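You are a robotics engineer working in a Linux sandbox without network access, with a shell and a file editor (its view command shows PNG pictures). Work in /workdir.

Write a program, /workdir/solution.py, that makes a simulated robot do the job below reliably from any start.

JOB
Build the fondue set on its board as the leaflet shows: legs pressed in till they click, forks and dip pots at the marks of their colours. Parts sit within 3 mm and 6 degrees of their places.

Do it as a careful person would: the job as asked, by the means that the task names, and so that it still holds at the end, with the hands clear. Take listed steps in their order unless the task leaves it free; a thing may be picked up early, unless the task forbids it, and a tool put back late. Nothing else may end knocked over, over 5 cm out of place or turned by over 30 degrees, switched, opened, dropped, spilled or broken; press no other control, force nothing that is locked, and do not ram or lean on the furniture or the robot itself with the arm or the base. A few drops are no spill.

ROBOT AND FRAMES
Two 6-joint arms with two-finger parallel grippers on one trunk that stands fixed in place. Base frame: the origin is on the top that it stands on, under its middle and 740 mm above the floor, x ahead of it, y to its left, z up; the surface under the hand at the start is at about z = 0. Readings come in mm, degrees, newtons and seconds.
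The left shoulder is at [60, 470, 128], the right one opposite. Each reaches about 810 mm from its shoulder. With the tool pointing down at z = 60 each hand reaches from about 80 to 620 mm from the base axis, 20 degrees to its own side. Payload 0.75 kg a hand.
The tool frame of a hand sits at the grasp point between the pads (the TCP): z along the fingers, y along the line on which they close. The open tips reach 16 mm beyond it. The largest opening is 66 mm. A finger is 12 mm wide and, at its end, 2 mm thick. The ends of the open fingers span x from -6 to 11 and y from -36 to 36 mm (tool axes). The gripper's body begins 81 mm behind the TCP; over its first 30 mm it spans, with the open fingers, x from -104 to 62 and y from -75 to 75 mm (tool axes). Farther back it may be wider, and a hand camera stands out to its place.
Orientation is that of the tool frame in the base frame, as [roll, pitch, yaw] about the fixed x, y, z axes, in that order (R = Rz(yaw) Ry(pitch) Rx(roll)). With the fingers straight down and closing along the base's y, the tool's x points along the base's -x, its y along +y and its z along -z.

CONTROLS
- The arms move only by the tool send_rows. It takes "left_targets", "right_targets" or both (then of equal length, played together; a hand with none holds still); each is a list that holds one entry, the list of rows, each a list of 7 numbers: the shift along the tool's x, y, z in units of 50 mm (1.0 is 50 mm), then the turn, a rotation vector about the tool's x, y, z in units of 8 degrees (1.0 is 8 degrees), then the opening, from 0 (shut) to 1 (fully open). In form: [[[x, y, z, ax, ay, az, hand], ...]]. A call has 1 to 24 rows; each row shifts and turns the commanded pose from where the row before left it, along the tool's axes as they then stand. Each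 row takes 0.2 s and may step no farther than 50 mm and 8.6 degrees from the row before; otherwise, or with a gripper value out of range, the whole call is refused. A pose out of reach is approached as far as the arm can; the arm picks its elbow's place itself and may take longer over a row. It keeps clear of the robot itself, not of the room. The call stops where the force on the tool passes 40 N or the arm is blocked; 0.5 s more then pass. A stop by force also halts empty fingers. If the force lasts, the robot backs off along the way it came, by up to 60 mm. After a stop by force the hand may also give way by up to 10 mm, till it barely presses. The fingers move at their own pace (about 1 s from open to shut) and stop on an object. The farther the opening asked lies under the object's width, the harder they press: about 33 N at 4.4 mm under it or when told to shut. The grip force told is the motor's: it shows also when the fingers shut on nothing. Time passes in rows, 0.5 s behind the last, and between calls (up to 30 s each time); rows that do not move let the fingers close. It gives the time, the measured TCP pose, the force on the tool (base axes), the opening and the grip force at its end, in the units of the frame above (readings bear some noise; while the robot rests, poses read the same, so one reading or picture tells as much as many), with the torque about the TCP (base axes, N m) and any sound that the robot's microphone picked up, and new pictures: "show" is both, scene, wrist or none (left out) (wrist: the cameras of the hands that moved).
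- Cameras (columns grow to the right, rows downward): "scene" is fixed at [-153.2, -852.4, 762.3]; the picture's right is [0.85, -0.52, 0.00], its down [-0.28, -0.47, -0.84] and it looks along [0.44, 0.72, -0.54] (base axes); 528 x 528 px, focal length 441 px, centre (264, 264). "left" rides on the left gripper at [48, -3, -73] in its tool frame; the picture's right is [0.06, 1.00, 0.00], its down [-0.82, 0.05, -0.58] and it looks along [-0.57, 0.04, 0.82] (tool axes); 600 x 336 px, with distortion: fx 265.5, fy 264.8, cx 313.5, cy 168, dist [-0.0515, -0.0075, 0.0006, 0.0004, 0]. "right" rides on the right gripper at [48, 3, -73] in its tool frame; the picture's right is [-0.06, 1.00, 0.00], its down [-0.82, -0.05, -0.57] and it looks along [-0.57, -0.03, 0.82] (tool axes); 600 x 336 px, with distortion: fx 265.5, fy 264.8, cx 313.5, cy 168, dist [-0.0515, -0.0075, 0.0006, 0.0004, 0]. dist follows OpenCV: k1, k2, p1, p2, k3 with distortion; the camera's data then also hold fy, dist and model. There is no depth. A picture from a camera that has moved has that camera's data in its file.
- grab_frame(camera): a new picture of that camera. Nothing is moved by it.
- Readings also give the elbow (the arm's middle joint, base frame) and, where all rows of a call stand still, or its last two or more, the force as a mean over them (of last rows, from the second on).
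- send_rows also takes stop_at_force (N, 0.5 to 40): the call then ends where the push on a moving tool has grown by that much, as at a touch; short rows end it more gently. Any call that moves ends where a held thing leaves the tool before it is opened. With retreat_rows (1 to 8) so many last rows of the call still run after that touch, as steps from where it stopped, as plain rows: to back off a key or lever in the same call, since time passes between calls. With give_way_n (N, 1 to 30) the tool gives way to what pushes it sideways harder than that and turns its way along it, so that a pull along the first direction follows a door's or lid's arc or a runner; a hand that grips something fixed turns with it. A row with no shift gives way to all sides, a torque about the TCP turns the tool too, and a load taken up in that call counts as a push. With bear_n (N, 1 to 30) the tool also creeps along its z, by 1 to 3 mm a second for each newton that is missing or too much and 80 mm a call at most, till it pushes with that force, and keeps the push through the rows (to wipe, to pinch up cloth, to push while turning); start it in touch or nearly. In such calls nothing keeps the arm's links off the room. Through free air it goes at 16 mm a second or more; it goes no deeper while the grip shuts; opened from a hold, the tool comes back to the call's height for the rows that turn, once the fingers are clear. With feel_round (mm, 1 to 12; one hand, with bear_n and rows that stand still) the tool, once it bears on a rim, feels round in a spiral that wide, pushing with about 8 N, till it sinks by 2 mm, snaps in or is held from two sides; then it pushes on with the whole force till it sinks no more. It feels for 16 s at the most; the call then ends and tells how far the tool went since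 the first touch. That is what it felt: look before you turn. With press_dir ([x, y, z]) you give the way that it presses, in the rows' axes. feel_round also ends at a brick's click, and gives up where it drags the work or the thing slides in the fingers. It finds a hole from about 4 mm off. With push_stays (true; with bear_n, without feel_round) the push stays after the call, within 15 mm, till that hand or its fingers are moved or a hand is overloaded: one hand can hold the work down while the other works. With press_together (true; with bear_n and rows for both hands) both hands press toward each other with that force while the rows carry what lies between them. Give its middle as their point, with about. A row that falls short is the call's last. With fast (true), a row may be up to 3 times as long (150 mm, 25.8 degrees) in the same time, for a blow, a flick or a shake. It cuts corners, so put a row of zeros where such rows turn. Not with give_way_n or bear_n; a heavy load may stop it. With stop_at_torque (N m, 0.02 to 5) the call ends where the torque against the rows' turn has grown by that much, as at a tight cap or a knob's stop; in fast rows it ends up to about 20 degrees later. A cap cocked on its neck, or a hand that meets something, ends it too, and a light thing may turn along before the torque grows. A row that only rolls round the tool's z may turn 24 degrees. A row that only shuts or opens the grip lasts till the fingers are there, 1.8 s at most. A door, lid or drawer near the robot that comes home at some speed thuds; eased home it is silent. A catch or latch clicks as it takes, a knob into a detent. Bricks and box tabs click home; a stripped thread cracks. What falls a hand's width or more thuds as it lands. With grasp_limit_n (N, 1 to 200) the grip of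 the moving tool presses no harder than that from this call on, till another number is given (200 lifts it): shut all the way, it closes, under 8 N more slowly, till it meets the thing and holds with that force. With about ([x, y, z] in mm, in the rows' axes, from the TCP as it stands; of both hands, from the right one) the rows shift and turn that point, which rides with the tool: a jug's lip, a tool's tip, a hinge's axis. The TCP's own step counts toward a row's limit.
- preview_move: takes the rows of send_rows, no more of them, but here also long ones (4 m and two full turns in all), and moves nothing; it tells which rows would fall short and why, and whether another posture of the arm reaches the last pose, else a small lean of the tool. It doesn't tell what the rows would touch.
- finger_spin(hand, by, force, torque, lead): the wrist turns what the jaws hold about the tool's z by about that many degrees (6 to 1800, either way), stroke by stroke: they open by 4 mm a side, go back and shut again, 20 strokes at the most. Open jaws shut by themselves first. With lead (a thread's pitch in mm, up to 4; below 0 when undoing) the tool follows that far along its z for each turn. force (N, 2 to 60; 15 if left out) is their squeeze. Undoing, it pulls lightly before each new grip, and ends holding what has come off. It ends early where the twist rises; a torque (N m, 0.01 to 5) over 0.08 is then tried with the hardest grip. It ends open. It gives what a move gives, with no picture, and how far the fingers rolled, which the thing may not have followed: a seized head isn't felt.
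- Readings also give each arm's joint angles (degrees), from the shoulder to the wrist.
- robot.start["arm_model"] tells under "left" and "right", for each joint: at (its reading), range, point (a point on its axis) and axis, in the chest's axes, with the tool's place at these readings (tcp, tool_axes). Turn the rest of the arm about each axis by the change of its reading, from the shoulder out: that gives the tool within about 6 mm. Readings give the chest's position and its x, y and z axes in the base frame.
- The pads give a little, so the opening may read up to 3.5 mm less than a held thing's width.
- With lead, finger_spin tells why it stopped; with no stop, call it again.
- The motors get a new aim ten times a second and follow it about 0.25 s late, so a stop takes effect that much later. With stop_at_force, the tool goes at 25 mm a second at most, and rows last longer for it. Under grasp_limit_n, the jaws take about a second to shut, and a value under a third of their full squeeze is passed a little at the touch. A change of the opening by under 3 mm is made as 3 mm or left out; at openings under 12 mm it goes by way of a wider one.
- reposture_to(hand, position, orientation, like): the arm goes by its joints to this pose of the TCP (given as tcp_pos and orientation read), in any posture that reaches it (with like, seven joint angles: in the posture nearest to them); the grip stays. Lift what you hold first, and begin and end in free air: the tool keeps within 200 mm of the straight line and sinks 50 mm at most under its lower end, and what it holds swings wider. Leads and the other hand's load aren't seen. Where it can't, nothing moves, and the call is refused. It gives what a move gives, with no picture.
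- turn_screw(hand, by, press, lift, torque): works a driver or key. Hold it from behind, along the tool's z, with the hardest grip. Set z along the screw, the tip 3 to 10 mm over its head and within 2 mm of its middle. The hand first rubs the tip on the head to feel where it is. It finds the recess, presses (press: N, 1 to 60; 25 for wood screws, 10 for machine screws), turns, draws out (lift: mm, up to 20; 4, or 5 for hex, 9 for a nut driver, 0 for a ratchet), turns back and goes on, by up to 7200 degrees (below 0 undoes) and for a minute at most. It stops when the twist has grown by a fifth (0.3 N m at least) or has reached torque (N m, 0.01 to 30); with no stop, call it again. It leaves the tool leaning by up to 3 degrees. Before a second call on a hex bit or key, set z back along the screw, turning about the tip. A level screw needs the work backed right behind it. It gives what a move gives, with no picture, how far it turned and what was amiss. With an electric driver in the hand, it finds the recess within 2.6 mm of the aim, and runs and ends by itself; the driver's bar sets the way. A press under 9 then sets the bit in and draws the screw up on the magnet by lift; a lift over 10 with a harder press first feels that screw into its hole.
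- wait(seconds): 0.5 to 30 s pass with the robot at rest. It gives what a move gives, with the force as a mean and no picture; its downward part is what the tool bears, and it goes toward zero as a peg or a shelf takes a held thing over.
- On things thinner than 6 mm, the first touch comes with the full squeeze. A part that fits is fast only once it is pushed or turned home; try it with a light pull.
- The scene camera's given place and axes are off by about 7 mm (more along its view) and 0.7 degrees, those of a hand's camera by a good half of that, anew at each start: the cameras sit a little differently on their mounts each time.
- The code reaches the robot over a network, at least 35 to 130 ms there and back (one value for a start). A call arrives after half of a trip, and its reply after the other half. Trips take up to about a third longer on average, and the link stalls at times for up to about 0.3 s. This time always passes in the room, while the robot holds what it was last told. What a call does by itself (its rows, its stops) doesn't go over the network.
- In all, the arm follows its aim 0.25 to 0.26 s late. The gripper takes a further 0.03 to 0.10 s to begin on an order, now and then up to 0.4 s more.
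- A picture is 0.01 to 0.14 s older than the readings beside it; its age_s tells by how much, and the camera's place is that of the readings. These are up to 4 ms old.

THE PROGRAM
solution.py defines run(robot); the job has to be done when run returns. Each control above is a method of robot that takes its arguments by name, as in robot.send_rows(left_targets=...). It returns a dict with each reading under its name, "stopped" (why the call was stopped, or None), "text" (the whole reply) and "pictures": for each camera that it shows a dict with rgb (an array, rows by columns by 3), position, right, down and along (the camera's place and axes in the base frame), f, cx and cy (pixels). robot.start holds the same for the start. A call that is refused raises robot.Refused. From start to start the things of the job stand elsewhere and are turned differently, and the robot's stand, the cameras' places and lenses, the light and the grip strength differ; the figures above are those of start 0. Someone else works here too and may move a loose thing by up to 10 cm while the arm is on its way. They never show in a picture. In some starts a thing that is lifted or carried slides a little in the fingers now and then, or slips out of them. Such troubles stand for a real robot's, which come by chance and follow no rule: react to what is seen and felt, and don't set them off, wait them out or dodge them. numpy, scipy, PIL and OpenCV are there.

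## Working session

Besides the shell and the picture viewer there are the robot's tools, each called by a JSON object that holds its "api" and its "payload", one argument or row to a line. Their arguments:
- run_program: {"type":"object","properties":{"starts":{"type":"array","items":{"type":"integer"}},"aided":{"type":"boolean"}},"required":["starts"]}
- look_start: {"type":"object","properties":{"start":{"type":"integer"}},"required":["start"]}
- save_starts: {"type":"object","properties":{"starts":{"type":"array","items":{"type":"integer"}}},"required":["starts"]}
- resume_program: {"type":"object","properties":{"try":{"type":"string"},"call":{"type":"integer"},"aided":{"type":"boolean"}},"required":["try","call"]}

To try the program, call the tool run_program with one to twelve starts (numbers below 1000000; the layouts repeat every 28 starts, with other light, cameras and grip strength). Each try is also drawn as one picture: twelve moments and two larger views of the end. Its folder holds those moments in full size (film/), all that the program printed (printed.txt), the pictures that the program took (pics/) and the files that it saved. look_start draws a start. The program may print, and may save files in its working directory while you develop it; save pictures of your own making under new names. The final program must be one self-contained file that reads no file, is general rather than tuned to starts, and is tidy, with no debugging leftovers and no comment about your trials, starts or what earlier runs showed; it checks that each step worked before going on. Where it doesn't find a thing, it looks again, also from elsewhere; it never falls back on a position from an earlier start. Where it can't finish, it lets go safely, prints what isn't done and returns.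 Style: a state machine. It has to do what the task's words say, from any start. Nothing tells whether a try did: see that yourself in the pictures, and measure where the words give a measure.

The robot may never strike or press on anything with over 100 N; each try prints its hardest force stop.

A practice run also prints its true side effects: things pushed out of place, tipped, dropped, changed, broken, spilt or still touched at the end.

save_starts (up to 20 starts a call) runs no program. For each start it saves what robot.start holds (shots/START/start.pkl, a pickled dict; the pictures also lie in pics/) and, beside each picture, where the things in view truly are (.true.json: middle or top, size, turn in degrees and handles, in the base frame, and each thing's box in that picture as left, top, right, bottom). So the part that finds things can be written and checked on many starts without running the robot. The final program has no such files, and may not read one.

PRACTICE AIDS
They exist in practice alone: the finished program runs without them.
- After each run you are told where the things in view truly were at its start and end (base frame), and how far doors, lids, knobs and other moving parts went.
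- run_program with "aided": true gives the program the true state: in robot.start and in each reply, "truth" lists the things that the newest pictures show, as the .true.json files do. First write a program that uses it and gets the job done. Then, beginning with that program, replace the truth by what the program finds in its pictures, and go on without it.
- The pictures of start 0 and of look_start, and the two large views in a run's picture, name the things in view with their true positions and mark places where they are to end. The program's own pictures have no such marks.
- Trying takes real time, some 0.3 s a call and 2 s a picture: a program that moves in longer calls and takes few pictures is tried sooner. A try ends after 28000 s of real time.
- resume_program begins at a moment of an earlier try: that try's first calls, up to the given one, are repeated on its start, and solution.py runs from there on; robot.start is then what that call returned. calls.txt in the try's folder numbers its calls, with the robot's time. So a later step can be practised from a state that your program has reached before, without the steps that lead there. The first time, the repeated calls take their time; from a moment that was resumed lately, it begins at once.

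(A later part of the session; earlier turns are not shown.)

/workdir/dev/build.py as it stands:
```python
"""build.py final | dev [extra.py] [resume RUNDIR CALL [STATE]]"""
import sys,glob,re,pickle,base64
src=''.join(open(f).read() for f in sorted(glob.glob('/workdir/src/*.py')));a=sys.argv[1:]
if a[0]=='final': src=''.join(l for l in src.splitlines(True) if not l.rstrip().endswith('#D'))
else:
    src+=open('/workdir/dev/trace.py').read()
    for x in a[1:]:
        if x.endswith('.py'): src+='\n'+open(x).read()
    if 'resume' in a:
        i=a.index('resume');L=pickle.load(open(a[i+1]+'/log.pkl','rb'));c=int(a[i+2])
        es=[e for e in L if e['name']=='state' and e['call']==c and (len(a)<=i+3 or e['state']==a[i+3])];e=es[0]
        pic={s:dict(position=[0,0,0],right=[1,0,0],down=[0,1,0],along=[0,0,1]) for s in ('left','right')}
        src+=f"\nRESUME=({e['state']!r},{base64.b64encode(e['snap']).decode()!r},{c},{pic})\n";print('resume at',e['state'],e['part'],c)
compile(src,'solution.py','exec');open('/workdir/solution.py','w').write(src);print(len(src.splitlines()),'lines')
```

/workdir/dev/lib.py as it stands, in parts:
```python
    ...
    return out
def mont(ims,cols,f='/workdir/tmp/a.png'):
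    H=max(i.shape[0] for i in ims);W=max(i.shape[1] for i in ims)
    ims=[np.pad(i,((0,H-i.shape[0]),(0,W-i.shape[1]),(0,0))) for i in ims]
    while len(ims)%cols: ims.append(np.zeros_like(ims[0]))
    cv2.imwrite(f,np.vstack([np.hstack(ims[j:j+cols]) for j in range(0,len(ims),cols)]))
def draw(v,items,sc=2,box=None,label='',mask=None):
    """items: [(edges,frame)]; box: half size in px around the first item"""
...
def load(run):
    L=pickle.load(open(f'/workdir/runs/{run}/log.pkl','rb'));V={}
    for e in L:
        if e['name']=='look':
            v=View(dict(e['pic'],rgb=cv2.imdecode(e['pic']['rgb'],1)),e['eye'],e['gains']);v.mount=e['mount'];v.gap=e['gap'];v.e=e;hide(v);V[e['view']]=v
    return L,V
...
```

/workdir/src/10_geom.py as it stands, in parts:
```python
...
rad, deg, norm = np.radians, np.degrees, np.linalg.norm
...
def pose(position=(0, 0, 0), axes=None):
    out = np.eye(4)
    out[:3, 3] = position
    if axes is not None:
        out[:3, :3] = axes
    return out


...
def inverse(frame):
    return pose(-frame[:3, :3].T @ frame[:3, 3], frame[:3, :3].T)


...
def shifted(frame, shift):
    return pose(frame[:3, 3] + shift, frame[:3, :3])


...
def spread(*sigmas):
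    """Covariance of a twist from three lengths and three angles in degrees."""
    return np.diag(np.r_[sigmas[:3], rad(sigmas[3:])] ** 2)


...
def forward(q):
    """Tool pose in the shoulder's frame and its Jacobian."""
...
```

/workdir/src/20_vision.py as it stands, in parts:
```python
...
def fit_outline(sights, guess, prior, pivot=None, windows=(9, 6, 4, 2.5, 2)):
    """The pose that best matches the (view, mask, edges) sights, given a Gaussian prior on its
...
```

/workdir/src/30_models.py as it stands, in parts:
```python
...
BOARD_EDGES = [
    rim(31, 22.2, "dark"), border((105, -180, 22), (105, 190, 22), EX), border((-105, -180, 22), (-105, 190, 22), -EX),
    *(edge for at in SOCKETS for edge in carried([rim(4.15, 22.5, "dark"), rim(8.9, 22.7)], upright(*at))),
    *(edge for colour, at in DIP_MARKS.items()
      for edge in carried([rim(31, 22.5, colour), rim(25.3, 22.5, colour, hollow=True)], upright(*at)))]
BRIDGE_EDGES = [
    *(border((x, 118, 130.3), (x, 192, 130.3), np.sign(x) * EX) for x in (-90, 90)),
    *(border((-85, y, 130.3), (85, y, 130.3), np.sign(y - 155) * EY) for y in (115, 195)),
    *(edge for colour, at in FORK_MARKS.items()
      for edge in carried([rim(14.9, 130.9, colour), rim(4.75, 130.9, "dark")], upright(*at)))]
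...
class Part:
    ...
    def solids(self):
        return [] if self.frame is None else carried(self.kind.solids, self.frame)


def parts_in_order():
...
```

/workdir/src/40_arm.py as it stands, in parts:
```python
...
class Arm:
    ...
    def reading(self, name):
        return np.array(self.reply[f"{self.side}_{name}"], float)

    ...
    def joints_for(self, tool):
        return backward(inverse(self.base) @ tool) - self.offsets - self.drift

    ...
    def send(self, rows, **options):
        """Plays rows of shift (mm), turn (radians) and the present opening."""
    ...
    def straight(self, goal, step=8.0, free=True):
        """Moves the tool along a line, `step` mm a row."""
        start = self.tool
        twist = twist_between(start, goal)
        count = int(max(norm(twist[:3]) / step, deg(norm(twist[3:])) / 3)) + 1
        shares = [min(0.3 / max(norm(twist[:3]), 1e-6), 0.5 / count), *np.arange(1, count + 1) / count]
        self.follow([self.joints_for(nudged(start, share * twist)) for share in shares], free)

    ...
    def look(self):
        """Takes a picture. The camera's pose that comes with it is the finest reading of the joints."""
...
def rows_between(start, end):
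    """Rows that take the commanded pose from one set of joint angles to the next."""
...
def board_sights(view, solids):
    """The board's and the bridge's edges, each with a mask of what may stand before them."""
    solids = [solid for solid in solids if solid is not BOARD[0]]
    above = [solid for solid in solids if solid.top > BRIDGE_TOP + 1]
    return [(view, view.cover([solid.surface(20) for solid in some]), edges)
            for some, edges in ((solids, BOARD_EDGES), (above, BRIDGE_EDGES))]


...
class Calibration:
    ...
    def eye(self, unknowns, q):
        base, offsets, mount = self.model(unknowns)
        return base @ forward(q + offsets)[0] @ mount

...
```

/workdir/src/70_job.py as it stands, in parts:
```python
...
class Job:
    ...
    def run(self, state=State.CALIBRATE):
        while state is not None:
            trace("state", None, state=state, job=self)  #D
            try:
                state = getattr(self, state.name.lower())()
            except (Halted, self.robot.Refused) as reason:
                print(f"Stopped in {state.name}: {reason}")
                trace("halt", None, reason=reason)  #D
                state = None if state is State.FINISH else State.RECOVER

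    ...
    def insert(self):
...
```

```bash
cd /workdir; sed -i 's/trace("halt", None, reason=reason)/trace("halt", None, reason=str(reason))/' src/70_job.py; sed -n '/CHOOSE/,$p' runs/009_start0/trace.txt | cut -c1-190 | grep -v " fit part" | head -150; echo; sed -n '/CHOOSE/,$p' runs/009_start10/trace.txt | cut -c1-220
```

```text
67 138   ===== CHOOSE  cpu 19
67 138   ===== PLAN burner cpu 19
67 138 l plan part=burner cost=2.13 style=(1, 5) angle=180 steps=1 goal=[ 0.  0. 11.] final=True
67 138   ===== APPROACH burner cpu 19
67 138 l path short=-6.00 lift=[(70, 0, 0), (70, 0, 0)]
69 156 l   follow [-247.87   86.68   85.99] dq [-0.06 -0.2   0.37 -0.01 -0.48 -0.14] way -+++-- F [-0.1 -0.6  5.4]
70 156 l correct v26 m56 s1.00 [-0.34  0.07 -0.11  0.03  0.09  0.03] drift [0. 0. 0. 0. 0. 0.]
70 156   ===== GRASP burner cpu 20
71 158 l   follow [-246.29   86.12   65.  ] dq [-0.27  0.28 -0.34 -0.05  0.54 -0.04] way +++--+ F [-0.8  0.1  5.2]
72 158 l correct v27 m51 s0.94 [-0.17  0.13 -0.04  0.05  0.03 -0.03] drift [-0.01  0.01  0.01 -0.08  0.01  0.  ]
73 159 l   follow [-247.85   87.25   60.45] dq [-0.05  0.04 -0.26  0.06  0.13 -0.08] way .+.--+ F [-0.8  1.7  2.7]
74 160 l   follow [-248.06   87.74   59.11] dq [ 0.02 -0.2  -0.03  0.01 -0.34  0.  ] way ....-. F [-0.4  3.6  2.6]
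75 161 l   follow [-247.67   85.95   61.13] dq [-0.07 -0.02 -0.01  0.07  0.09  0.  ] way .-..-. F [ 0.  -9.8 -2.4]
75 161 l settled [-0.17  0.2   0.22] [ 0.31 -0.04 -0.11] tries 3
76 163 l   follow [-248.34   83.21   31.02] dq [ 0.11 -0.02 -0.09 -0.09  0.19  0.1 ] way -++.-. F [ 0.  -0.6  5.3]
76 163 l settled [0.21 0.02 0.46] [ 0.07  0.07 -0.01] tries 0
78 164 l correct v28 m0 s0.00 [0. 0. 0. 0. 0. 0.] drift [-0.01  0.01  0.   -0.1   0.05  0.04]
78 164 l held change=[-0.27 -0.38  0.29 -0.41 -0.77  0.02] good=True
78 164   ===== LIFT burner cpu 20
79 166 l   follow [-247.73   81.13   54.23] dq [-0.17 -0.46  0.31  0.25 -0.07  0.02] way ---++- F [ 0.2 -1.  -8.1]
80 166 l correct v29 m2 s1.00 [ 0.05 -0.14  0.09 -0.04 -0.01  0.  ] drift [-0.01  0.01  0.   -0.08  0.04  0.03]
80 166 l held change=[-0.04 -0.01 -0.01  0.08 -0.12 -0.  ] good=True
80 166   ===== CARRY burner cpu 20
80 166 l path short=-2.00 lift=[(30, 0, 0), (30, 0, 0)]
81 170 l   follow [ 0.46  0.6  66.27] dq [-0.09 -0.03 -0.18 -0.02 -0.17  0.12] way +++--+ F [ 0.3 -1.7  5. ]
82 170 l correct v30 m238 s1.00 [ 0.49 -0.29 -0.5  -0.04 -0.02  0.11] drift [-0.    0.    0.   -0.02  0.01  0.01]
82 170 l held change=[-0.67  0.04  0.69  0.38 -0.51 -0.02] good=True
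82 170   ===== INSERT burner cpu 20
83 172 l   follow [-0.81 -1.8  58.79] dq [ 0.09 -0.13  0.15  0.19 -0.09 -0.17] way -+++-- F [1.3 0.1 3. ]
84 173 l   follow [ 0.37 -0.96 57.74] dq [ 0.17 -0.04  0.01 -0.51  0.02  0.16] way .+.+.- F [ 0.6 -0.2  3.6]
85 174 l   follow [ 0.27 -0.87 57.34] dq [ 0.   -0.02 -0.05 -0.12  0.04 -0.15] way ...-.- F [0.7 0.2 3.1]
86 175 l   follow [ 0.07 -1.16 57.04] dq [ 0.03 -0.02 -0.03 -0.1   0.09  0.14] way ...-.- F [0.5 0.5 3.3]
86 175 l settled [-0.1   0.13  1.09] [-0.47  0.45 -0.1 ] tries 3
87 175 l correct v31 m238 s0.99 [ 0.15 -0.12 -0.18  0.01  0.02  0.01] drift [ 0.03  0.09 -0.06 -0.02 -0.07 -0.07]
87 175 l held change=[ 1.42  0.41 -1.41 -0.14  1.03 -0.  ] good=True
88 176 l   follow [-1.86 -2.6  56.18] dq [ 0.2   0.04 -0.23  0.13  0.01  0.3 ] way +..--+ F [-0.7  1.   3. ]
89 177 l   follow [ 0.31 -3.06 55.34] dq [ 0.07 -0.1  -0.01  0.01  0.22  0.31] way +...-+ F [ 0.7 -2.1  2.6]
90 178 l   follow [ 1.87 -1.16 54.43] dq [-0.26 -0.01 -0.17  0.19  0.18 -0.58] way +...++ F [ 2.7 -4.5  3. ]
91 179 l   follow [ 0.   -1.7  54.58] dq [ 0.02 -0.   -0.38  0.09  0.33 -0.2 ] way ..--+. F [-6.2  9.1 -1.9]
92 180 l   follow [ 0.38 -2.1  56.66] dq [-0.01 -0.06  0.15  0.15 -0.29 -0.05] way ..-++- F [-7.4 12.1 -2.6]
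93 181 l   follow [ 0.78 -2.9  57.78] dq [ 0.01 -0.03  0.27  0.13 -0.24  0.  ] way ...+-. F [-8.7 12.  -1.5]
94 182 l   follow [ 1.94 -2.18 56.4 ] dq [-0.01 -0.05  0.03 -0.25  0.03  0.  ] way .+.+.. F [-5.3  7.4  0.5]
94 182 l settled [-1.28 -0.04  0.43] [-0.81 -0.96  0.18] tries 6
95 182 l correct v32 m238 s0.99 [ 0.06 -0.06  0.03 -0.   -0.    0.  ] drift [ 0.04  0.13 -0.1  -0.04 -0.05 -0.05]
95 182 l held change=[ 0.23  0.01 -0.17 -0.04  0.29  0.  ] good=True
96 183 l   follow [ 0.61 -1.87 59.98] dq [ 0.01  0.27  0.18 -0.03 -0.27 -0.14] way .-+--. F [  8.8 -14.4  -1.9]
97 184 l   follow [ 0.76 -1.93 57.04] dq [-0.    0.05 -0.06 -0.    0.26 -0.08] way ..+.-- F [  9.1 -14.7  -2.5]
98 185 l   follow [ 0.47 -1.24 55.83] dq [-0.01  0.03 -0.18 -0.    0.23 -0.08] way ..+..- F [  8.7 -12.8  -3.4]
99 186 l   follow [ 0.47 -1.14 55.93] dq [-0.01  0.02 -0.01 -0.07 -0.02  0.  ] way ...-.. F [  7.6 -11.7  -2.4]
100 187 l   follow [ 0.28 -1.14 56.25] dq [-0.02  0.05 -0.03  0.01 -0.    0.3 ] way ...-.. F [ 5.9 -7.8 -3.3]
101 188 l   follow [-0.01 -1.34 56.37] dq [ 0.    0.03 -0.03  0.1   0.04  0.2 ] way .....+ F [  7.4 -12.3  -3.7]
102 190 l   follow [-0.03 -0.65 56.64] dq [-0.01  0.05 -0.03 -0.1  -0.15  0.09] way .....+ F [ 3.6 -5.8 -4.2]
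102 190 l settled [ 0.32 -0.83  0.11] [ 0.71 -0.18  0.02] tries 6
103 190 l correct v33 m225 s0.98 [ 0.23  0.18  0.23  0.01 -0.01  0.05] drift [ 0.04  0.13 -0.11 -0.03 -0.04 -0.05]
103 190 l held change=[ 0.8  -0.03 -0.7  -0.51  0.86  0.02] good=True
104 192 l   follow [ 0.89 -2.46 41.66] dq [-0.04  0.01  0.09 -0.11 -0.02 -0.12] way .++--+ F [ 1.4 -1.3  3.4]
105 192 l correct v34 m222 s0.98 [-0.11 -0.28 -0.14 -0.01 -0.   -0.02] drift [ 0.06  0.1  -0.11 -0.02 -0.01 -0.07]
105 192 l held change=[ 0.  0.  0. -0. -0. -0.] good=False
105 192   ===== RELEASE burner cpu 20
107 196 l   follow [-1.39  1.33 96.33] dq [ 0.06  0.05  0.12  0.19 -0.    0.03] way +--++- F [-0.1 -0.4 -6.9]
107 196   ===== VERIFY burner cpu 20
108 196 l correct v35 m324 s1.00 [ 0.31 -0.05 -0.08  0.04 -0.04  0.01] drift [ 0.03  0.1  -0.11 -0.02 -0.02 -0.05]
108 196   verify part=burner miss=[ 0.49 -1.58 -1.16 -0.4   0.64 -0.28]
108 196   ===== CHOOSE burner cpu 20
108 196   ===== PLAN snuffer cpu 20
108 196 l plan part=snuffer cost=1.06 style=(1, 5) angle=225 steps=19 goal=[ 0.   0.  38.5] final=True
108 196   ===== APPROACH snuffer cpu 21
109 198 l path short=-6.00 lift=[(120, 0, 0), (120, 0, 0)]
110 204 l   follow [131.34 342.78  83.96] dq [ 0.12  0.19  0.09 -0.35  0.01  0.17] way +++--+ F [ 0.9 -0.9  5.4]
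111 204 l correct v36 m0 s0.00 [0. 0. 0. 0. 0. 0.] drift [ 0.01  0.03 -0.04  0.01 -0.   -0.02]
111 204   ===== GRASP snuffer cpu 21
112 205 l   follow [131.14 341.27  61.75] dq [-0.13  0.09 -0.23  0.36  0.26 -0.47] way +++--+ F [ 1.5 -1.3  4.2]
113 205 l correct v37 m0 s0.00 [0. 0. 0. 0. 0. 0.] drift [ 0.01  0.03 -0.03  0.01 -0.   -0.01]
114 206 l   follow [131.22 341.18  57.28] dq [ 0.05 -0.12  0.01  0.04 -0.07 -0.11] way ++..-. F [-1.1 -0.3  4.9]
114 206 l settled [0.4  0.4  0.75] [ 0.15 -0.26  0.21] tries 1
115 208 l   follow [133.47 340.19  28.41] dq [-0.07 -0.03  0.12  0.05 -0.21 -0.04] way -+++-- F [2.1 0.  4.6]
115 208 l settled [-0.03 -0.36 -0.27] [ 0.03 -0.13 -0.06] tries 0
117 210 l correct v38 m0 s0.00 [0. 0. 0. 0. 0. 0.] drift [ 0.01  0.03 -0.03  0.01 -0.   -0.01]
117 210 l held change=[ 0.5  -0.18  0.14  0.44  0.28 -0.02] good=True
117 210   ===== LIFT snuffer cpu 21
118 212 l   follow [133.21 339.44  48.24] dq [-0.03 -0.23  0.08  0.   -0.11 -0.18] way .--.+- F [-0.5  1.1 -7.6]
119 212 l correct v39 m0 s0.00 [0. 0. 0. 0. 0. 0.] drift [ 0.01  0.02 -0.03  0.01 -0.   -0.01]
119 212 l held change=[-0.03 -0.04 -0.02  0.1  -0.25 -0.01] good=True
119 212   ===== CARRY snuffer cpu 21
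119 212 l path short=-3.31 lift=[(120, 0, 0), (120, 0, 0)]
120 217 l   follow [-1.64 -2.51 88.49] dq [ 0.17  0.06 -0.17 -0.13  0.41  0.38] way -++--+ F [ 1.4 -1.8  4.1]
121 217 l correct v40 m110 s0.99 [ 0.71 -0.14 -0.45 -0.09 -0.02  0.07] drift [ 0.  0. -0.  0. -0. -0.]
121 217 l held change=[-0.05 -0.06 -0.46  0.42 -1.19 -0.01] good=True
121 217   ===== INSERT snuffer cpu 21
122 219 l   follow [-0.25 -1.87 78.77] dq [-0.13 -0.06 -0.01  0.13  0.24  0.2 ] way -+++-- F [ 1.5 -2.1  4.5]
123 220 l   follow [-1.8  -0.31 75.65] dq [-0.04 -0.26 -0.01  0.02 -0.33 -0.4 ] way -.+..+ F [-2.1  4.7  2. ]
124 221 l   follow [-1.3  -1.5  76.67] dq [ 0.07 -0.05 -0.05 -0.11 -0.03  0.21] way ..-..- F [-6.6 12.3 -1.6]
125 222 l   follow [-1.21 -1.79 77.77] dq [ 0.01  0.01 -0.1   0.    0.11 -0.08] way ..-.++ F [-7.7 11.7 -3.9]
125 222 l settled [ 0.02 -0.    0.51] [-0.28 -0.22  0.09] tries 3
126 222 l correct v41 m131 s0.90 [ 0.08 -0.09 -0.14  0.01  0.03 -0.02] drift [ 0.07  0.06 -0.02 -0.03 -0.13  0.02]
126 222 l held change=[-0.02  0.09 -0.43 -0.23 -0.35  0.01] good=True
127 224 l   follow [-1.49 -1.65 67.66] dq [ 0.01 -0.02  0.4  -0.04 -0.63 -0.01] way -+++-- F [ 2.3 -2.1  6. ]
128 224 l correct v42 m143 s0.93 [ 0.14 -0.02 -0.12  0.02 -0.01 -0.  ] drift [ 0.07  0.1  -0.06 -0.05 -0.1   0.05]
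128 224 l held change=[ 0.13  0.01  0.83 -0.01  1.88  0.01] good=True
128 224   ===== RELEASE snuffer cpu 21
130 228 l   follow [ -1.41   0.11 123.94] dq [ 0.03  0.08  0.37 -0.03 -0.37  0.03] way +--++- F [ 0.2 -0.7 -5.9]
130 228   ===== VERIFY snuffer cpu 21
131 228 l correct v43 m215 s0.99 [0.05 0.19 0.3  0.   0.03 0.02] drift [ 0.06  0.1  -0.07 -0.03 -0.07  0.04]
131 228   verify part=snuffer miss=[ 0.14 -0.32  0.27  0.74  0.01 -0.07]
131 228   ===== CHOOSE snuffer cpu 21
131 228   ===== PLAN leg 1 cpu 21
131 228 l plan part=leg 1 cost=2.94 style=(1, 30) angle=0 steps=17 goal=[66.  0. 11.] final=True
131 228   ===== APPROACH leg 1 cpu 21
132 230 l path short=-6.00 lift=[(70, 0, 0), (70, 0, 0)]
134 241 l   follow [ 64.42 481.8  124.21] dq [ 0.03  0.08  0.09  0.37 -0.22  0.1 ] way ++++-- F [ 1.6 -1.   5.4]
135 241 l correct v44 m0 s0.00 [0. 0. 0. 0. 0. 0.] drift [ 0.  0. -0. -0. -0.  0.]
135 241   ===== GRASP leg 1 cpu 22
136 243 l   follow [ 60.39 494.02 106.  ] dq [ 0.18 -0.17  0.06 -0.24 -0.18  0.16] way ++++-+ F [-0.2 -0.5  5.6]
137 243 l correct v45 m0 s0.00 [0. 0. 0. 0. 0. 0.] drift [ 0.  0. -0. -0. -0.  0.]
138 244 l   follow [ 59.6  495.7  102.58] dq [-0.02  0.09 -0.13  0.12  0.21 -0.08] way +.+.-+ F [ 3.4 -0.9  4.4]
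138 244 l settled [0.11 0.36 0.46] [-0.19  0.07  0.14] tries 1
139 246 l   follow [ 55.89 508.77  78.1 ] dq [ 0.1   0.11  0.21  0.21 -0.08 -0.12] way ++++-- F [ 1.2 -1.1  5.4]
140 247 l   follow [ 54.59 510.27  76.81] dq [-0.04  0.05 -0.11 -0.1   0.1  -0.08] way .+++.- F [2.3 0.  4.4]
140 247 l settled [ 0.25 -0.43  0.03] [-0.22 -0.05  0.14] tries 1
142 248 l correct v46 m0 s0.00 [0. 0. 0. 0. 0. 0.] drift [ 0.  0. -0. -0. -0.  0.]
142 248 l held change=[-0.75  0.29 -0.32  0.05 -0.57 -0.  ] good=True
142 248   ===== LIFT leg 1 cpu 22
143 250 l   follow [ 53.78 510.55  98.27] dq [-0.2   0.17 -0.72  0.1   1.04  0.45] way .---++ F [-0.6  1.1 -8.5]
144 250 l correct v47 m0 s0.00 [0. 0. 0. 0. 0. 0.] drift [ 0.  0. -0. -0. -0.  0.]
144 250 l held change=[ 0.15 -0.03 -0.15  0.03  0.01 -0.01] good=True
144 250   ===== CARRY leg 1 cpu 22
144 250 l path short=5.93 lift=[[ 32.77  41.9   15.63]
 [216.27  48.6   -0.11]]
146 260 l   follow [ 65.42   0.41 101.45] dq [-0.   -0.33  0.34  0.18 -0.67 -0.11] way -+++-- F [ 1.3 -2.1  4.5]
147 260 l correct v48 m145 s0.99 [ 0.66 -0.17 -0.52 -0.05 -0.03  0.05] drift [ 0.  0. -0. -0. -0.  0.]
147 260 l held change=[ 0.44 -0.12 -2.55  0.02  1.73 -0.01] good=True
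147 260   ===== INSERT leg 1 cpu 23
148 262 l   follow [66.81  0.52 91.52] dq [-0.06 -0.12  0.09 -0.3  -0.05 -0.04] way --++-- F [  7.8 -14.1  -1.8]
149 262 l   follow [65.03 -0.7  90.63] dq [ 0.08  0.06 -0.22 -0.07  0.4   0.3 ] way ...-.. F [  8.  -14.   -2.3]
150 264 l   follow [64.01  0.69 89.72] dq [ 0.01  0.06 -0.28  0.35  0.09 -0.1 ] way .-++.. F [  7.7 -13.7  -3. ]
151 265 l   follow [65.98  0.18 91.27] dq [ 0.01 -0.02 -0.07 -0.39  0.2  -0.01] way .-.+-- F [  6.5 -10.3  -3.1]
152 266 l   follow [65.69  0.06 91.4 ] dq [-0.01 -0.05  0.12 -0.06 -0.   -0.13] way .-+-.- F [  4.7 -10.8  -3. ]
153 267 l   follow [65.49  0.16 91.5 ] dq [ 0.01  0.04  0.03 -0.1  -0.    0.1 ] way ..+-.. F [  6.6 -11.6  -2.9]
154 268 l   follow [65.38  0.66 91.09] dq [-0.02  0.03 -0.05 -0.02  0.04  0.05] way ..+..- F [  6.6 -11.2  -2.8]
154 268 l settled [-0.18 -0.22  0.19] [0.35 0.34 0.  ] tries 6
155 268 l correct v49 m141 s0.99 [ 0.36  0.05  0.23  0.01 -0.05  0.03] drift [ 0.04  0.08 -0.04  0.03 -0.08 -0.05]
155 268 l held change=[ 0.21 -0.02 -1.05  0.03  1.1  -0.01] good=True
156 269 l   follow [65.82  0.28 91.46] dq [-0.1   0.11  0.05  0.31  0.05  0.09] way ..++-- F [  7.2 -13.6  -2.7]
157 270 l   follow [65.71  0.55 91.58] dq [-0.07  0.03  0.04 -0.06  0.01 -0.07] way -.++.- F [  7.6 -12.7  -2.7]
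158 271 l   follow [65.3   0.06 91.78] dq [ 0.09  0.06  0.18 -0.2  -0.21  0.11] way ..+.-- F [  6.9 -11.7  -1.4]
159 272 l   follow [64.68  0.97 90.17] dq [ 0.    0.05 -0.16 -0.1   0.07  0.2 ] way ..+.-. F [  7.4 -12.6  -1.1]
160 273 l   follow [64.57  0.97 90.17] dq [ 0.01  0.01 -0.01  0.   -0.13  0.  ] way ....-. F [  7.1 -11.4  -2.3]
161 274 l   follow [64.19 -0.72 90.54] dq [ 0.07  0.01 -0.01  0.02  0.27  0.  ] way ....-. F [  6.8 -12.   -2.5]
162 275 l   follow [64.23  2.36 90.27] dq [-0.02  0.06 -0.07  0.04 -0.45  0.04] way ...++- F [ 5.2 -8.3 -3.7]
162 275 l settled [ 0.58 -2.29  0.22] [-0.08  0.24 -0.22] tries 6

69 143   ===== CHOOSE  cpu 22
69 143   ===== PLAN burner cpu 22
69 143 l plan part=burner cost=2.15 style=(1, 5) angle=330 steps=16 goal=[ 0.  0. 11.] final=True
69 143   ===== APPROACH burner cpu 22
69 143 l path short=-6.00 lift=()
70 159 l   follow [-36.77 640.31  87.7 ] dq [-0.09  0.44 -0.02  0.21 -0.   -0.35] way ++++-- F [1.1 0.  5.9]
71 159 l correct v27 m0 s0.00 [0. 0. 0. 0. 0. 0.] drift [0. 0. 0. 0. 0. 0.]
71 159   fit part=burner views=[27] guess=[[-35.06 643.5   -1.07] r[ 0.02 -0.12  0.01]] fit=[[-35.05 643.91   0.67] r[ 0.98 -0.73  0.03] m93 s0.94]
71 159   ===== GRASP burner cpu 22
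72 160 l   follow [-36.51 640.44  66.76] dq [ 0.18 -0.01  0.05  0.04 -0.15  0.55] way -+++-- F [-0.3  1.2  6. ]
73 160 l correct v28 m0 s0.00 [0. 0. 0. 0. 0. 0.] drift [0. 0. 0. 0. 0. 0.]
73 160   fit part=burner views=[28] guess=[[-35.05 643.91   0.67] r[ 0.98 -0.73  0.03]] fit=[[-35.47 644.     0.71] r[ 1.14 -0.82  0.04] m84 s0.85]
74 162 l   follow [-36.93 642.03  62.66] dq [-0.13 -0.09  0.08  0.04 -0.03 -0.27] way .+++-- F [ 1.2 -1.1  6.2]
74 162 l settled [-0.06 -0.45  0.02] [-0.28 -0.2   0.09] tries 1
75 164 l   follow [-34.87 645.11  32.8 ] dq [-0.09 -0.22  0.24  0.   -0.18 -0.1 ] way +++.-. F [2.5 0.  5.3]
76 164 l   follow [-35.01 643.94  31.45] dq [-0.05  0.   -0.27  0.33  0.53 -0.16] way ..+-.+ F [ 1.9 -0.5  3.3]
77 165 l   follow [-35.69 645.05  31.23] dq [ 0.12 -0.02 -0.06 -0.51  0.07  0.7 ] way ...+.. F [2.4 1.9 3.9]
78 166 l   follow [-35.87 644.65  30.98] dq [-0.2   0.   -0.05  0.22  0.03  0.12] way ...-.+ F [ 1.9 -0.8  1.8]
79 167 l   follow [-36.28 644.07  30.77] dq [ 0.08 -0.32 -0.03 -0.15 -0.11  0.  ] way .-.-.+ F [ 6.2  2.  -5.6]
80 168 l   follow [-35.56 644.25  32.5 ] dq [ 0.07 -0.07  0.02 -0.06 -0.09  0.01] way .-..-- F [ 2.9  3.7 -1.9]
80 168 l settled [0.25 0.23 0.38] [0.01 0.21 0.13] tries 5
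82 170 l correct v29 m0 s0.00 [0. 0. 0. 0. 0. 0.] drift [0. 0. 0. 0. 0. 0.]
82 170   fit part=burner views=[29] guess=[[-35.48 643.16   0.64] r[ 1.12 -0.93  0.1 ]] fit=[[-35.37 643.09   1.4 ] r[ 0.17 -0.3   0.1 ] m58 s0.73]
82 170 l held change=[-0.08 -0.14 -0.75 -0.07  1.14 -0.  ] good=True
82 170   ===== LIFT burner cpu 22
83 172 l   follow [-36.61 644.39  56.44] dq [-0.22  0.2  -0.53 -0.09  0.54  0.23] way .---++ F [ 0.  -0.5 -9.5]
84 172 l correct v30 m0 s0.00 [0. 0. 0. 0. 0. 0.] drift [0. 0. 0. 0. 0. 0.]
84 172   fit part=burner views=[30] guess=[[-37.03 642.49  25.08] r[ 0.11 -0.21  0.42]] fit=[[-37.08 642.42  25.1 ] r[ 0.04 -0.1   0.43] m58 s0.73]
84 172 l held change=[ 0.09  0.01 -0.03 -0.06  0.11  0.  ] good=True
84 172   ===== CARRY burner cpu 22
84 172 l path short=-2.00 lift=[[206.57  26.84  -3.34]
 [160.81 134.36  -2.49]]
85 175 l send {'rows': 24, 'options': {}} stopped in row 7 (left hand): the held thing left the tool; the commanded pose is now the measured one ['stopped in row 7 (left hand): the held thing left the tool; the commanded
86 176 l retake 
86 176   halt reason=stopped in row 7 (left hand): the held thing left the tool; the commanded pose is now the measured one
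86 176   ===== RECOVER burner cpu 23
86 176   ===== FINISH burner cpu 23
86 176 l path short=-7.12 lift=()
87 179 l   follow [-35.47 554.77 302.85] dq [-0.24 -0.23  0.65 -0.23 -0.37  0.22] way ----++ F [ 0.1  0.5 -6.6]
```

```bash
cd /workdir; export OMP_NUM_THREADS=1 OPENBLAS_NUM_THREADS=1; cat > dev/show.py <<'E'
"""show.py RUN cols scale box view ids...: the last fit on each view"""
import sys;sys.path.insert(0,'/workdir/dev')
from lib import *
run=sys.argv[1];cols=int(sys.argv[2]);sc=float(sys.argv[3]);bx=int(sys.argv[4]);L,V=load(run);K={p.name:p.kind for p in parts_in_order()};ims=[]
for a in sys.argv[5:]:
    k=int(a);v=V[k];F=[e for e in L if e['name']=='fit' and k in e['views']]
    if not F: ims.append(draw(v,[(BOARD_EDGES+BRIDGE_EDGES,pose())],sc,None,k));continue
    e=F[-1];i=e['views'].index(k);v.eye=e['eyes'][i];m=np.unpackbits(e['masks'][i]).reshape(v.hidden.shape)
    v.rgb=255*(np.clip(v.rgb,0,255)/255)**.75
    ims.append(draw(v,[(K[e['part']].edges,e['fit']['frame'])],sc,bx or None,f"{k} {e['part']} m{e['fit']['matched']} s{e['fit']['share']:.2f}",m&~v.hidden))
if os.path.exists('/workdir/tmp/a.png'): os.remove('/workdir/tmp/a.png')
mont(ims,cols)
E
sed -n '/^162/,$p' runs/009_start0/trace.txt | cut -c1-250 | grep -v "follow\|correct"; python3 dev/show.py 009_start0 3 1 0 27 28 30 31 34 35 37 38 40 42 43 45 46 48 49
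```

```text
162 275 l settled [ 0.58 -2.29  0.22] [-0.08  0.24 -0.22] tries 6
163 275   fit part=leg 1 views=[50] guess=[[65.24  2.01 25.44] r[   0.37   -0.03 -104.8 ]] fit=[[65.56  1.9  24.97] r[   0.44   -0.22 -104.81] m26 s0.90]
163 275 l held change=[-0.03 -0.02  0.57  0.06 -0.16 -0.02] good=True
168 280 l settled [ 0.24 -0.17 -0.53] [0.39 0.51 0.12] tries 5
169 280   fit part=leg 1 views=[51] guess=[[65.8   0.04 26.41] r[   0.28   -0.63 -105.13]] fit=[[66.24 -0.05 25.92] r[   0.75   -1.15 -105.11] m28 s0.93]
169 280 l held change=[-0.11  0.03  0.66 -0.05 -0.6   0.02] good=True
171 282   fit part=leg 1 views=[52] guess=[[73.35 -2.45 23.76] r[   0.57   -1.58 -105.28]] fit=[[68.2  -0.86 24.13] r[  -2.11    2.56 -105.2 ] m26 s0.87]
171 282 l held change=[ 4.31  0.17 -3.25 -0.31  4.25  0.12] good=True
171 282   ===== PRESS leg 1 cpu 24
173 284   fit part=leg 1 views=[53] guess=[[71.89 -1.83 23.75] r[  -0.78   -1.2  -104.21]] fit=[[69.52 -1.04 22.96] r[  -1.98    0.63 -104.2 ] m28 s0.97]
173 284 l held change=[ 2.47  0.19 -0.85 -0.14  1.89  0.06] good=True
175 286   fit part=leg 1 views=[54] guess=[[60.46  0.58 13.68] r[  -2.99    0.21 -103.07]] fit=[[62.75  0.37 13.12] r[  -2.3    -0.04 -102.99] m19 s0.61]
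175 286 l held change=[-1.52  0.34  1.79 -0.32 -0.54  0.14] good=True
177 288   fit part=leg 1 views=[55] guess=[[39.69  3.21 -7.39] r[  -5.82    3.52 -101.79]] fit=[[39.69  3.21 -7.39] r[  -5.82    3.52 -101.79] m0 s0.00]
177 288 l held change=[-0.  0.  0.  0.  0.  0.] good=False
179 290   fit part=leg 1 views=[56] guess=[[ 37.25   4.92 -12.51] r[  -5.9     4.31 -101.61]] fit=[[ 37.86   4.58 -11.72] r[  -5.72    3.89 -101.63] m2 s0.50]
179 290 l held change=[-0.98 -0.23 -0.33  0.1  -0.39 -0.04] good=False
181 292   fit part=leg 1 views=[57] guess=[[ 35.94   5.05 -13.72] r[  -7.34    4.48 -100.7 ]] fit=[[ 36.74   4.88 -12.09] r[  -7.15    4.14 -100.71] m2 s0.50]
181 292 l held change=[-1.53 -0.11 -0.99  0.06 -0.33 -0.02] good=False
182 293 l send {'rows': 5, 'options': {}} None [] tcp [42.37  8.62 50.57] F [  6.7 -10.1  22.4] gap 11.9
183 293   fit part=leg 1 views=[58] guess=[[ 34.4    6.61 -15.53] r[  -8.     4.8 -100. ]] fit=[[ 33.4    6.61 -17.51] r[  -8.23    5.02 -100.01] m2 s0.50]
183 293 l held change=[ 1.84 -0.05  1.25  0.03  0.28 -0.01] good=False
184 295   ===== RELEASE leg 1 cpu 24
186 299   ===== VERIFY leg 1 cpu 24
187 299   fit part=leg 1 views=[59] guess=[[ 33.41   2.09 -13.8 ] r[ -8.53   4.13 -99.9 ]] fit=[[ 33.41   2.09 -13.8 ] r[ -8.53   4.13 -99.9 ] m0 s0.00]
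187 299   ===== SEARCH leg 1 cpu 24
187 299 l path short=-8.35 lift=()
189 303   fit part=leg 1 views=[60] guess=[[173.41 -41.91 -13.8 ] r[0. 0. 0.]] fit=[[170.63 -42.13 -13.82] r[-0.03 -0.02 -0.  ] m12 s0.21]
189 303   fit part=leg 1 views=[60] guess=[[170.63 -42.13 -13.82] r[0. 0. 0.]] fit=[[170.53 -41.89 -13.81] r[-0.03  0.02  0.  ] m12 s0.21]
189 303   cand part=leg 1 score=0.69 fit=[[170.53 -41.89 -13.81] r[-0.03  0.02  0.  ] m12 s0.21]
189 303 l path short=-2.00 lift=()
191 307   fit part=leg 1 views=[61] guess=[[157.41 102.09 -13.8 ] r[0. 0. 0.]] fit=[[158.09 105.88 -13.85] r[-0.06  0.    0.  ] m2 s0.11]
191 307   fit part=leg 1 views=[61] guess=[[158.09 105.88 -13.85] r[0. 0. 0.]] fit=[[156.81 108.57 -13.92] r[ 0.02 -0.09 -0.  ] m3 s0.14]
191 307   cand part=leg 1 score=0.85 fit=[[156.81 108.57 -13.92] r[ 0.02 -0.09 -0.  ] m3 s0.14]
191 307   fit part=leg 1 views=[60] guess=[[173.41 -41.91 -13.8 ] r[0. 0. 0.]] fit=[[170.63 -42.13 -13.82] r[-0.03 -0.02 -0.  ] m12 s0.21]
191 307   fit part=leg 1 views=[60] guess=[[170.63 -42.13 -13.82] r[0. 0. 0.]] fit=[[170.53 -41.89 -13.81] r[-0.03  0.02  0.  ] m12 s0.21]
191 307   cand part=leg 1 score=0.69 fit=[[170.53 -41.89 -13.81] r[-0.03  0.02  0.  ] m12 s0.21]
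191 307 l path short=-0.17 lift=[(30, 0, 0), (30, 0, 0)]
194 316   fit part=leg 1 views=[60] guess=[[173.41 -41.91 -13.8 ] r[0. 0. 0.]] fit=[[170.63 -42.13 -13.82] r[-0.03 -0.02 -0.  ] m12 s0.21]
194 316   fit part=leg 1 views=[60] guess=[[170.63 -42.13 -13.82] r[0. 0. 0.]] fit=[[170.53 -41.89 -13.81] r[-0.03  0.02  0.  ] m12 s0.21]
194 316   cand part=leg 1 score=0.69 fit=[[170.53 -41.89 -13.81] r[-0.03  0.02  0.  ] m12 s0.21]
194 316   ===== FINISH leg 1 cpu 25
194 316 l path short=-6.00 lift=()
```

View /workdir/tmp/a.png

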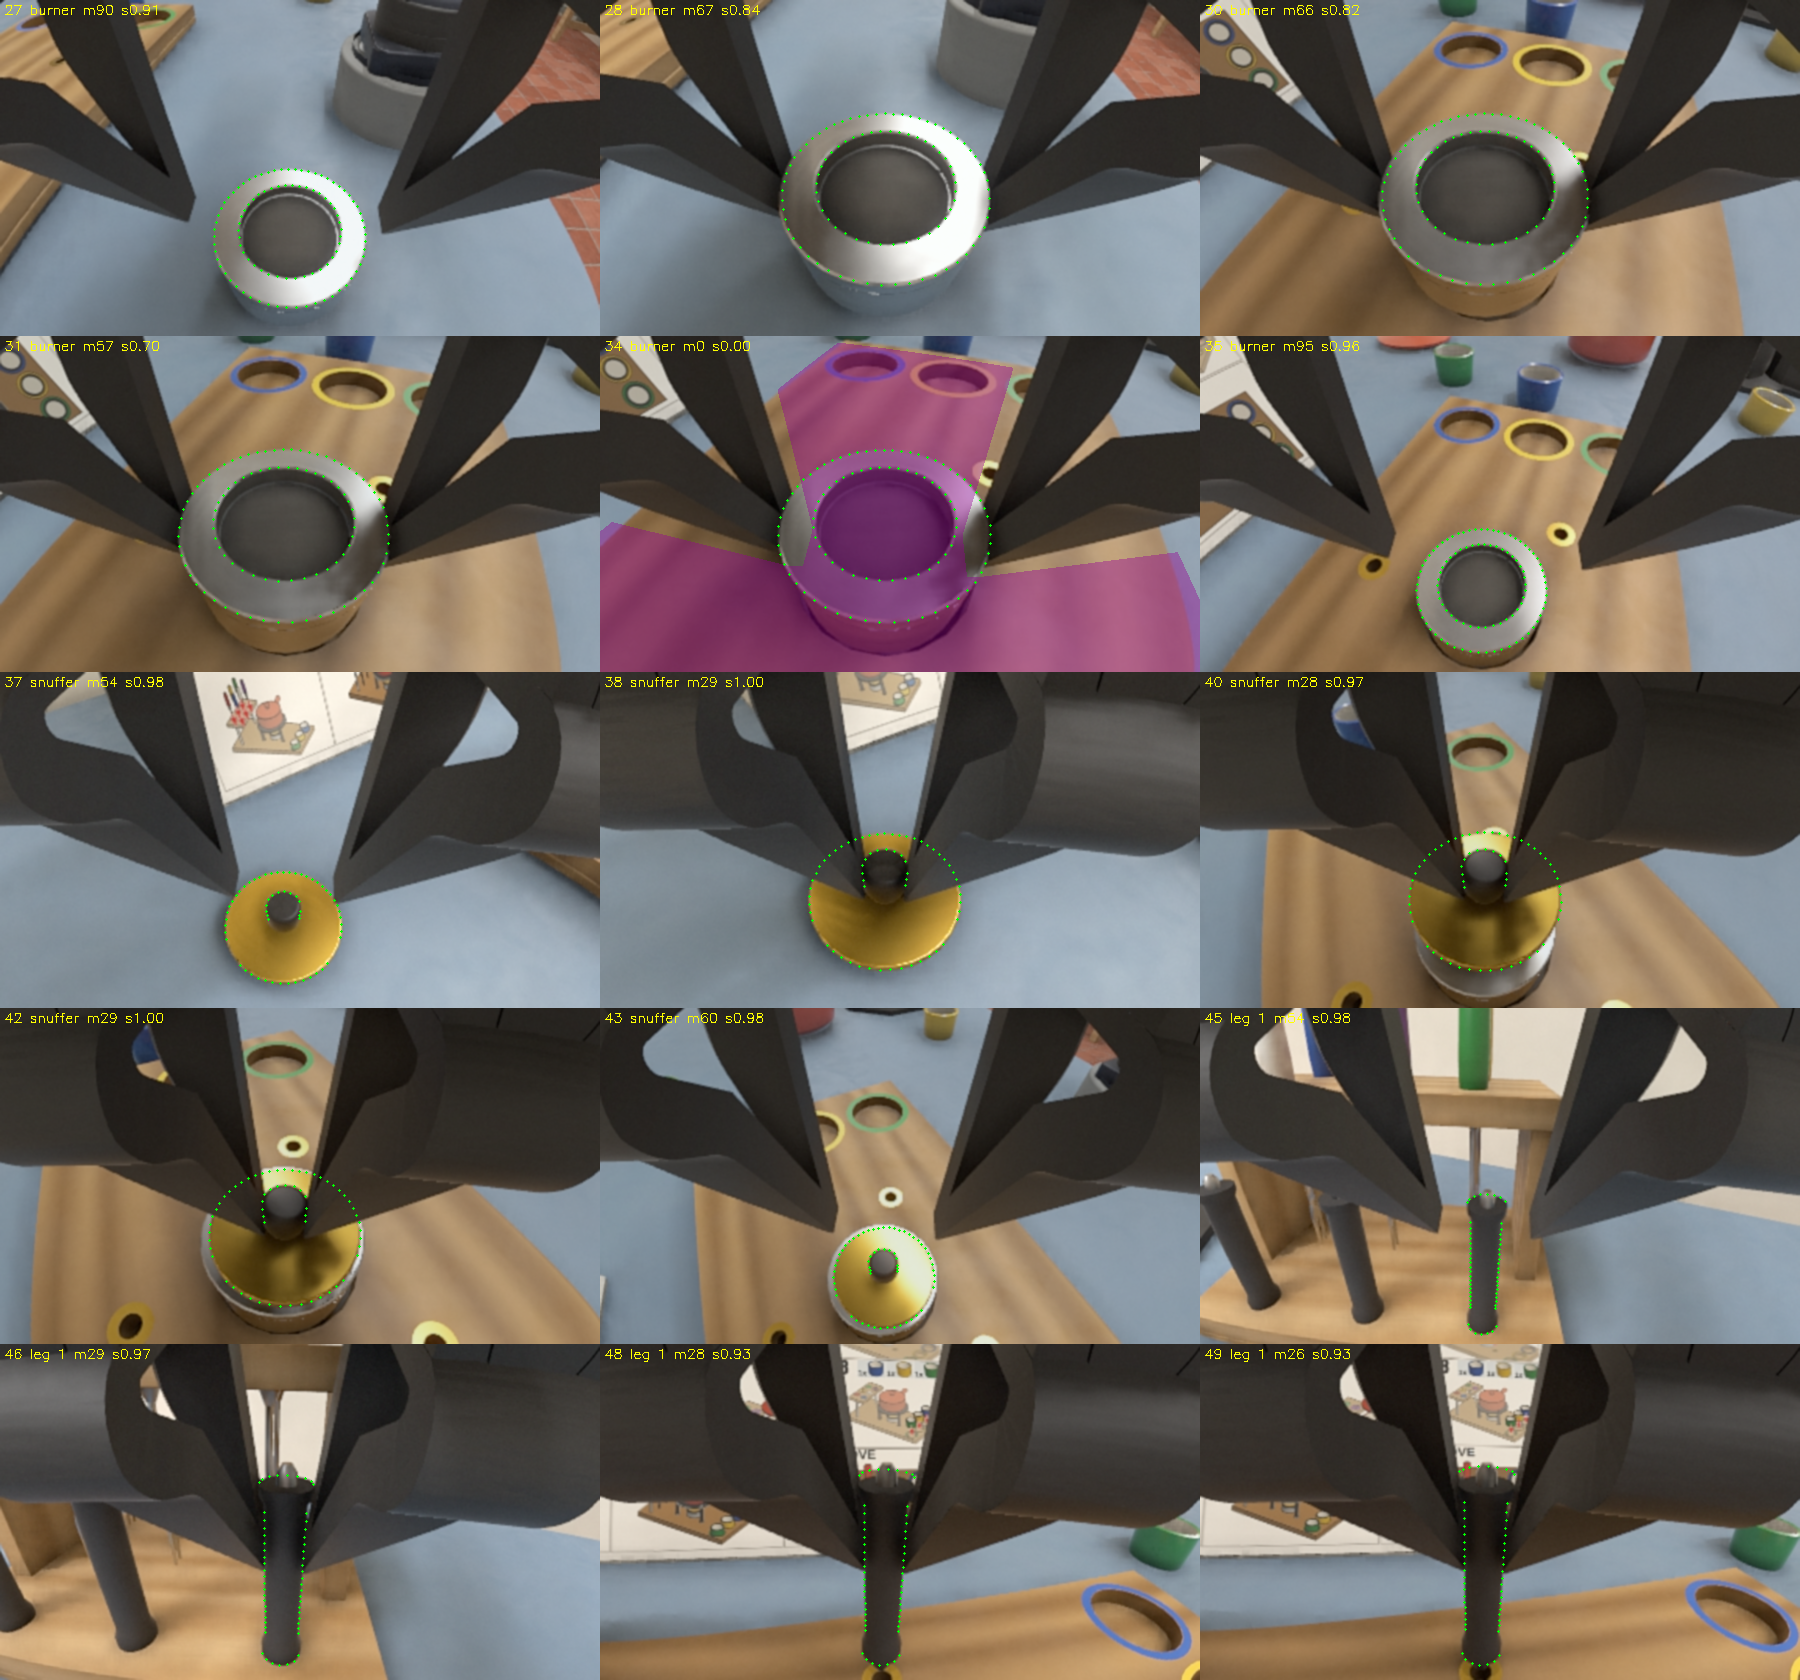

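```bash
cd /workdir; cat > dev/x2.py <<'E'
def experiment(job):
    a = job.arms[0]
    a.straight(shifted(a.tool, (-10, -30, 40)))
    q0 = a.aim.copy(); out = []
    seq = [0] * 3 + list(np.arange(1, 16) * .1) + list(1.5 - np.arange(1, 31) * .1) + list(-1.5 + np.arange(1, 16) * .1) + [0] * 2
    for s in seq:
        aim = q0 + rad(s) * np.array([1, -1, 1, 1, -1, 1])
        a.send(rows_between(a.aim, aim) + [np.zeros(6)]); a.aim = aim
        e = dict(aim=aim, qr=rad(np.delete(a.reading("joint angles"), 2)) * (-1, 1, 1, -1, 1, -1), q=a.q.copy(), F=a.reading('force'), M=a.reading('ft_torque'))
        v = a.look(); e['qp'] = a.q.copy()
        f = fit_outline(board_sights(v, job.scene.solids()), pose(), spread(3, 3, 3, 1, 1, 1), v.eye[:3, 3], (6, 4, 2.5, 2))
        e['qv'] = a.joints_for(inverse(f.frame) @ a.tool); e['m'] = f.matched; out.append(e)
    _pk.dump(out, open('x2.pkl', 'wb'))
E
python3 dev/build.py dev dev/x2.py resume runs/009_start0 131 CHOOSE
```

```text
resume at CHOOSE snuffer 131
1572 lines
```

{"api": "resume_program", "payload": {
  "try": "009_start0",
  "call": 131
}}

```text
start 0: the program ran to its end; ended at 309 s after 131 calls; force stops 0; side effects: none; picture: runs/010_start0/film.png
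truly, at the start (base frame, mm): red fondue fork middle [304.0, 581.0, 106.0], turned -70.0 degrees; yellow fondue fork middle [338.0, 636.0, 106.0], turned -70.0 degrees; green fondue fork middle [351.0, 598.0, 106.0], turned -70.0 degrees; blue fondue fork middle [244.0, 602.0, 106.0], turned -70.0 degrees; white fondue fork middle [257.0, 564.0, 106.0], turned -70.0 degrees; purple fondue fork middle [291.0, 619.0, 106.0], turned -70.0 degrees; trivet ring middle [233.0, 382.0, 21.0], turned -90.0 degrees; spirit burner middle [73.0, 134.0, 18.0], turned 108.0 degrees; brass snuffer middle [454.0, 390.0, 12.0], turned -90.0 degrees; fondue pot middle [259.0, -430.0, 32.0], turned 173.0 degrees; fondue pot lid middle [588.0, -366.0, 20.0], turned 120.0 degrees; green dip pot middle [457.0, -236.0, 19.0], turned -179.0 degrees; yellow dip pot middle [67.0, -268.0, 19.0], turned 101.0 degrees; blue dip pot middle [340.0, -208.0, 19.0], turned -62.0 degrees; burner stand leg middle [263.0, 519.0, 53.0], turned -70.0 degrees; burner stand leg middle [319.0, 540.0, 53.0], turned -70.0 degrees
truly, at the end (base frame, mm): red fondue fork middle [304.0, 581.0, 106.0], turned -70.0 degrees; yellow fondue fork middle [338.0, 636.0, 106.0], turned -70.0 degrees; green fondue fork middle [351.0, 598.0, 106.0], turned -70.0 degrees; blue fondue fork middle [244.0, 602.0, 106.0], turned -70.0 degrees; white fondue fork middle [257.0, 564.0, 106.0], turned -70.0 degrees; purple fondue fork middle [291.0, 619.0, 106.0], turned -70.0 degrees; trivet ring middle [233.0, 382.0, 21.0], turned -90.0 degrees; spirit burner middle [321.0, 49.0, 29.0], turned 120.0 degrees; brass snuffer middle [320.0, 49.0, 52.0], turned -165.0 degrees; fondue pot middle [259.0, -430.0, 32.0], turned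 173.0 degrees; fondue pot lid middle [588.0, -366.0, 20.0], turned 120.0 degrees; green dip pot middle [457.0, -236.0, 19.0], turned -179.0 degrees; yellow dip pot middle [67.0, -268.0, 19.0], turned 101.0 degrees; blue dip pot middle [340.0, -208.0, 19.0], turned -62.0 degrees; burner stand leg middle [263.0, 519.0, 53.0], turned -70.0 degrees; burner stand leg middle [319.0, 540.0, 53.0], turned -70.0 degrees
```

```bash
cd /workdir; export OMP_NUM_THREADS=1 OPENBLAS_NUM_THREADS=1; cat runs/010_start0/trace.txt | head -5; python3 -c "import matplotlib" ; cat > tmp/x2.py <<'E'
import sys;sys.path.insert(0,'dev')
from lib import *
O=pickle.load(open('runs/010_start0/x2.pkl','rb'));A={k:np.array([e[k] for e in O]) for k in O[0]};ims=[]
print(deg(A['aim'][0]),A['m'].min())
for j in range(6):
    im=np.full((420,560,3),255,np.uint8);q0=A['aim'][0,j]
    for y in np.arange(-2,2.1,.5): cv2.line(im,(0,int(210-y*100)),(560,int(210-y*100)),(220,220,220),1)
    for k,c in (('aim',(0,0,0)),('qr',(0,160,0)),('qp',(255,0,0)),('qv',(0,0,255))):
        P=np.c_[np.arange(len(O))*8.5+5,210-deg(A[k][:,j]-q0)*100].astype(np.int32);cv2.polylines(im,[P],False,c,1,cv2.LINE_AA)
    cv2.putText(im,f'J{j+1}',(5,15),0,.5,(0,0,0));ims.append(im)
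mont(ims,3)
tau=np.array([forward(e['q'])[1].T@np.r_[e['F']/1000,e['M']] for e in O]);d=A['aim']-A['qp']
for j in range(6): print(j,np.polyfit(d[:,j],tau[:,j],1),np.corrcoef(d[:,j],tau[:,j])[0,1])
E
rm tmp/a.png; python3 tmp/x2.py
```

```text
132 231 l   follow [-12.   -29.27 160.79] dq [ 0.07  0.23 -1.05 -0.11  0.76  0.03] way -+-++- F [-8.7 16.4 -5.6]
[-60.45  32.93  53.41   0.29  93.36  62.64] 187
0 [-85.67  -0.09] -0.45001534871405374
1 [45.68  1.08] 0.3327806306165747
2 [-218.72   -0.36] -0.5068835891001795
3 [-33.41  -0.04] -0.6941031183969396
4 [145.01   0.63] 0.346438560128821
5 [-4.36  0.  ] -0.47197558275817264Traceback (most recent call last):
  File "<string>", line 1, in <module>
    import matplotlib
ModuleNotFoundError: No module named 'matplotlib'
```

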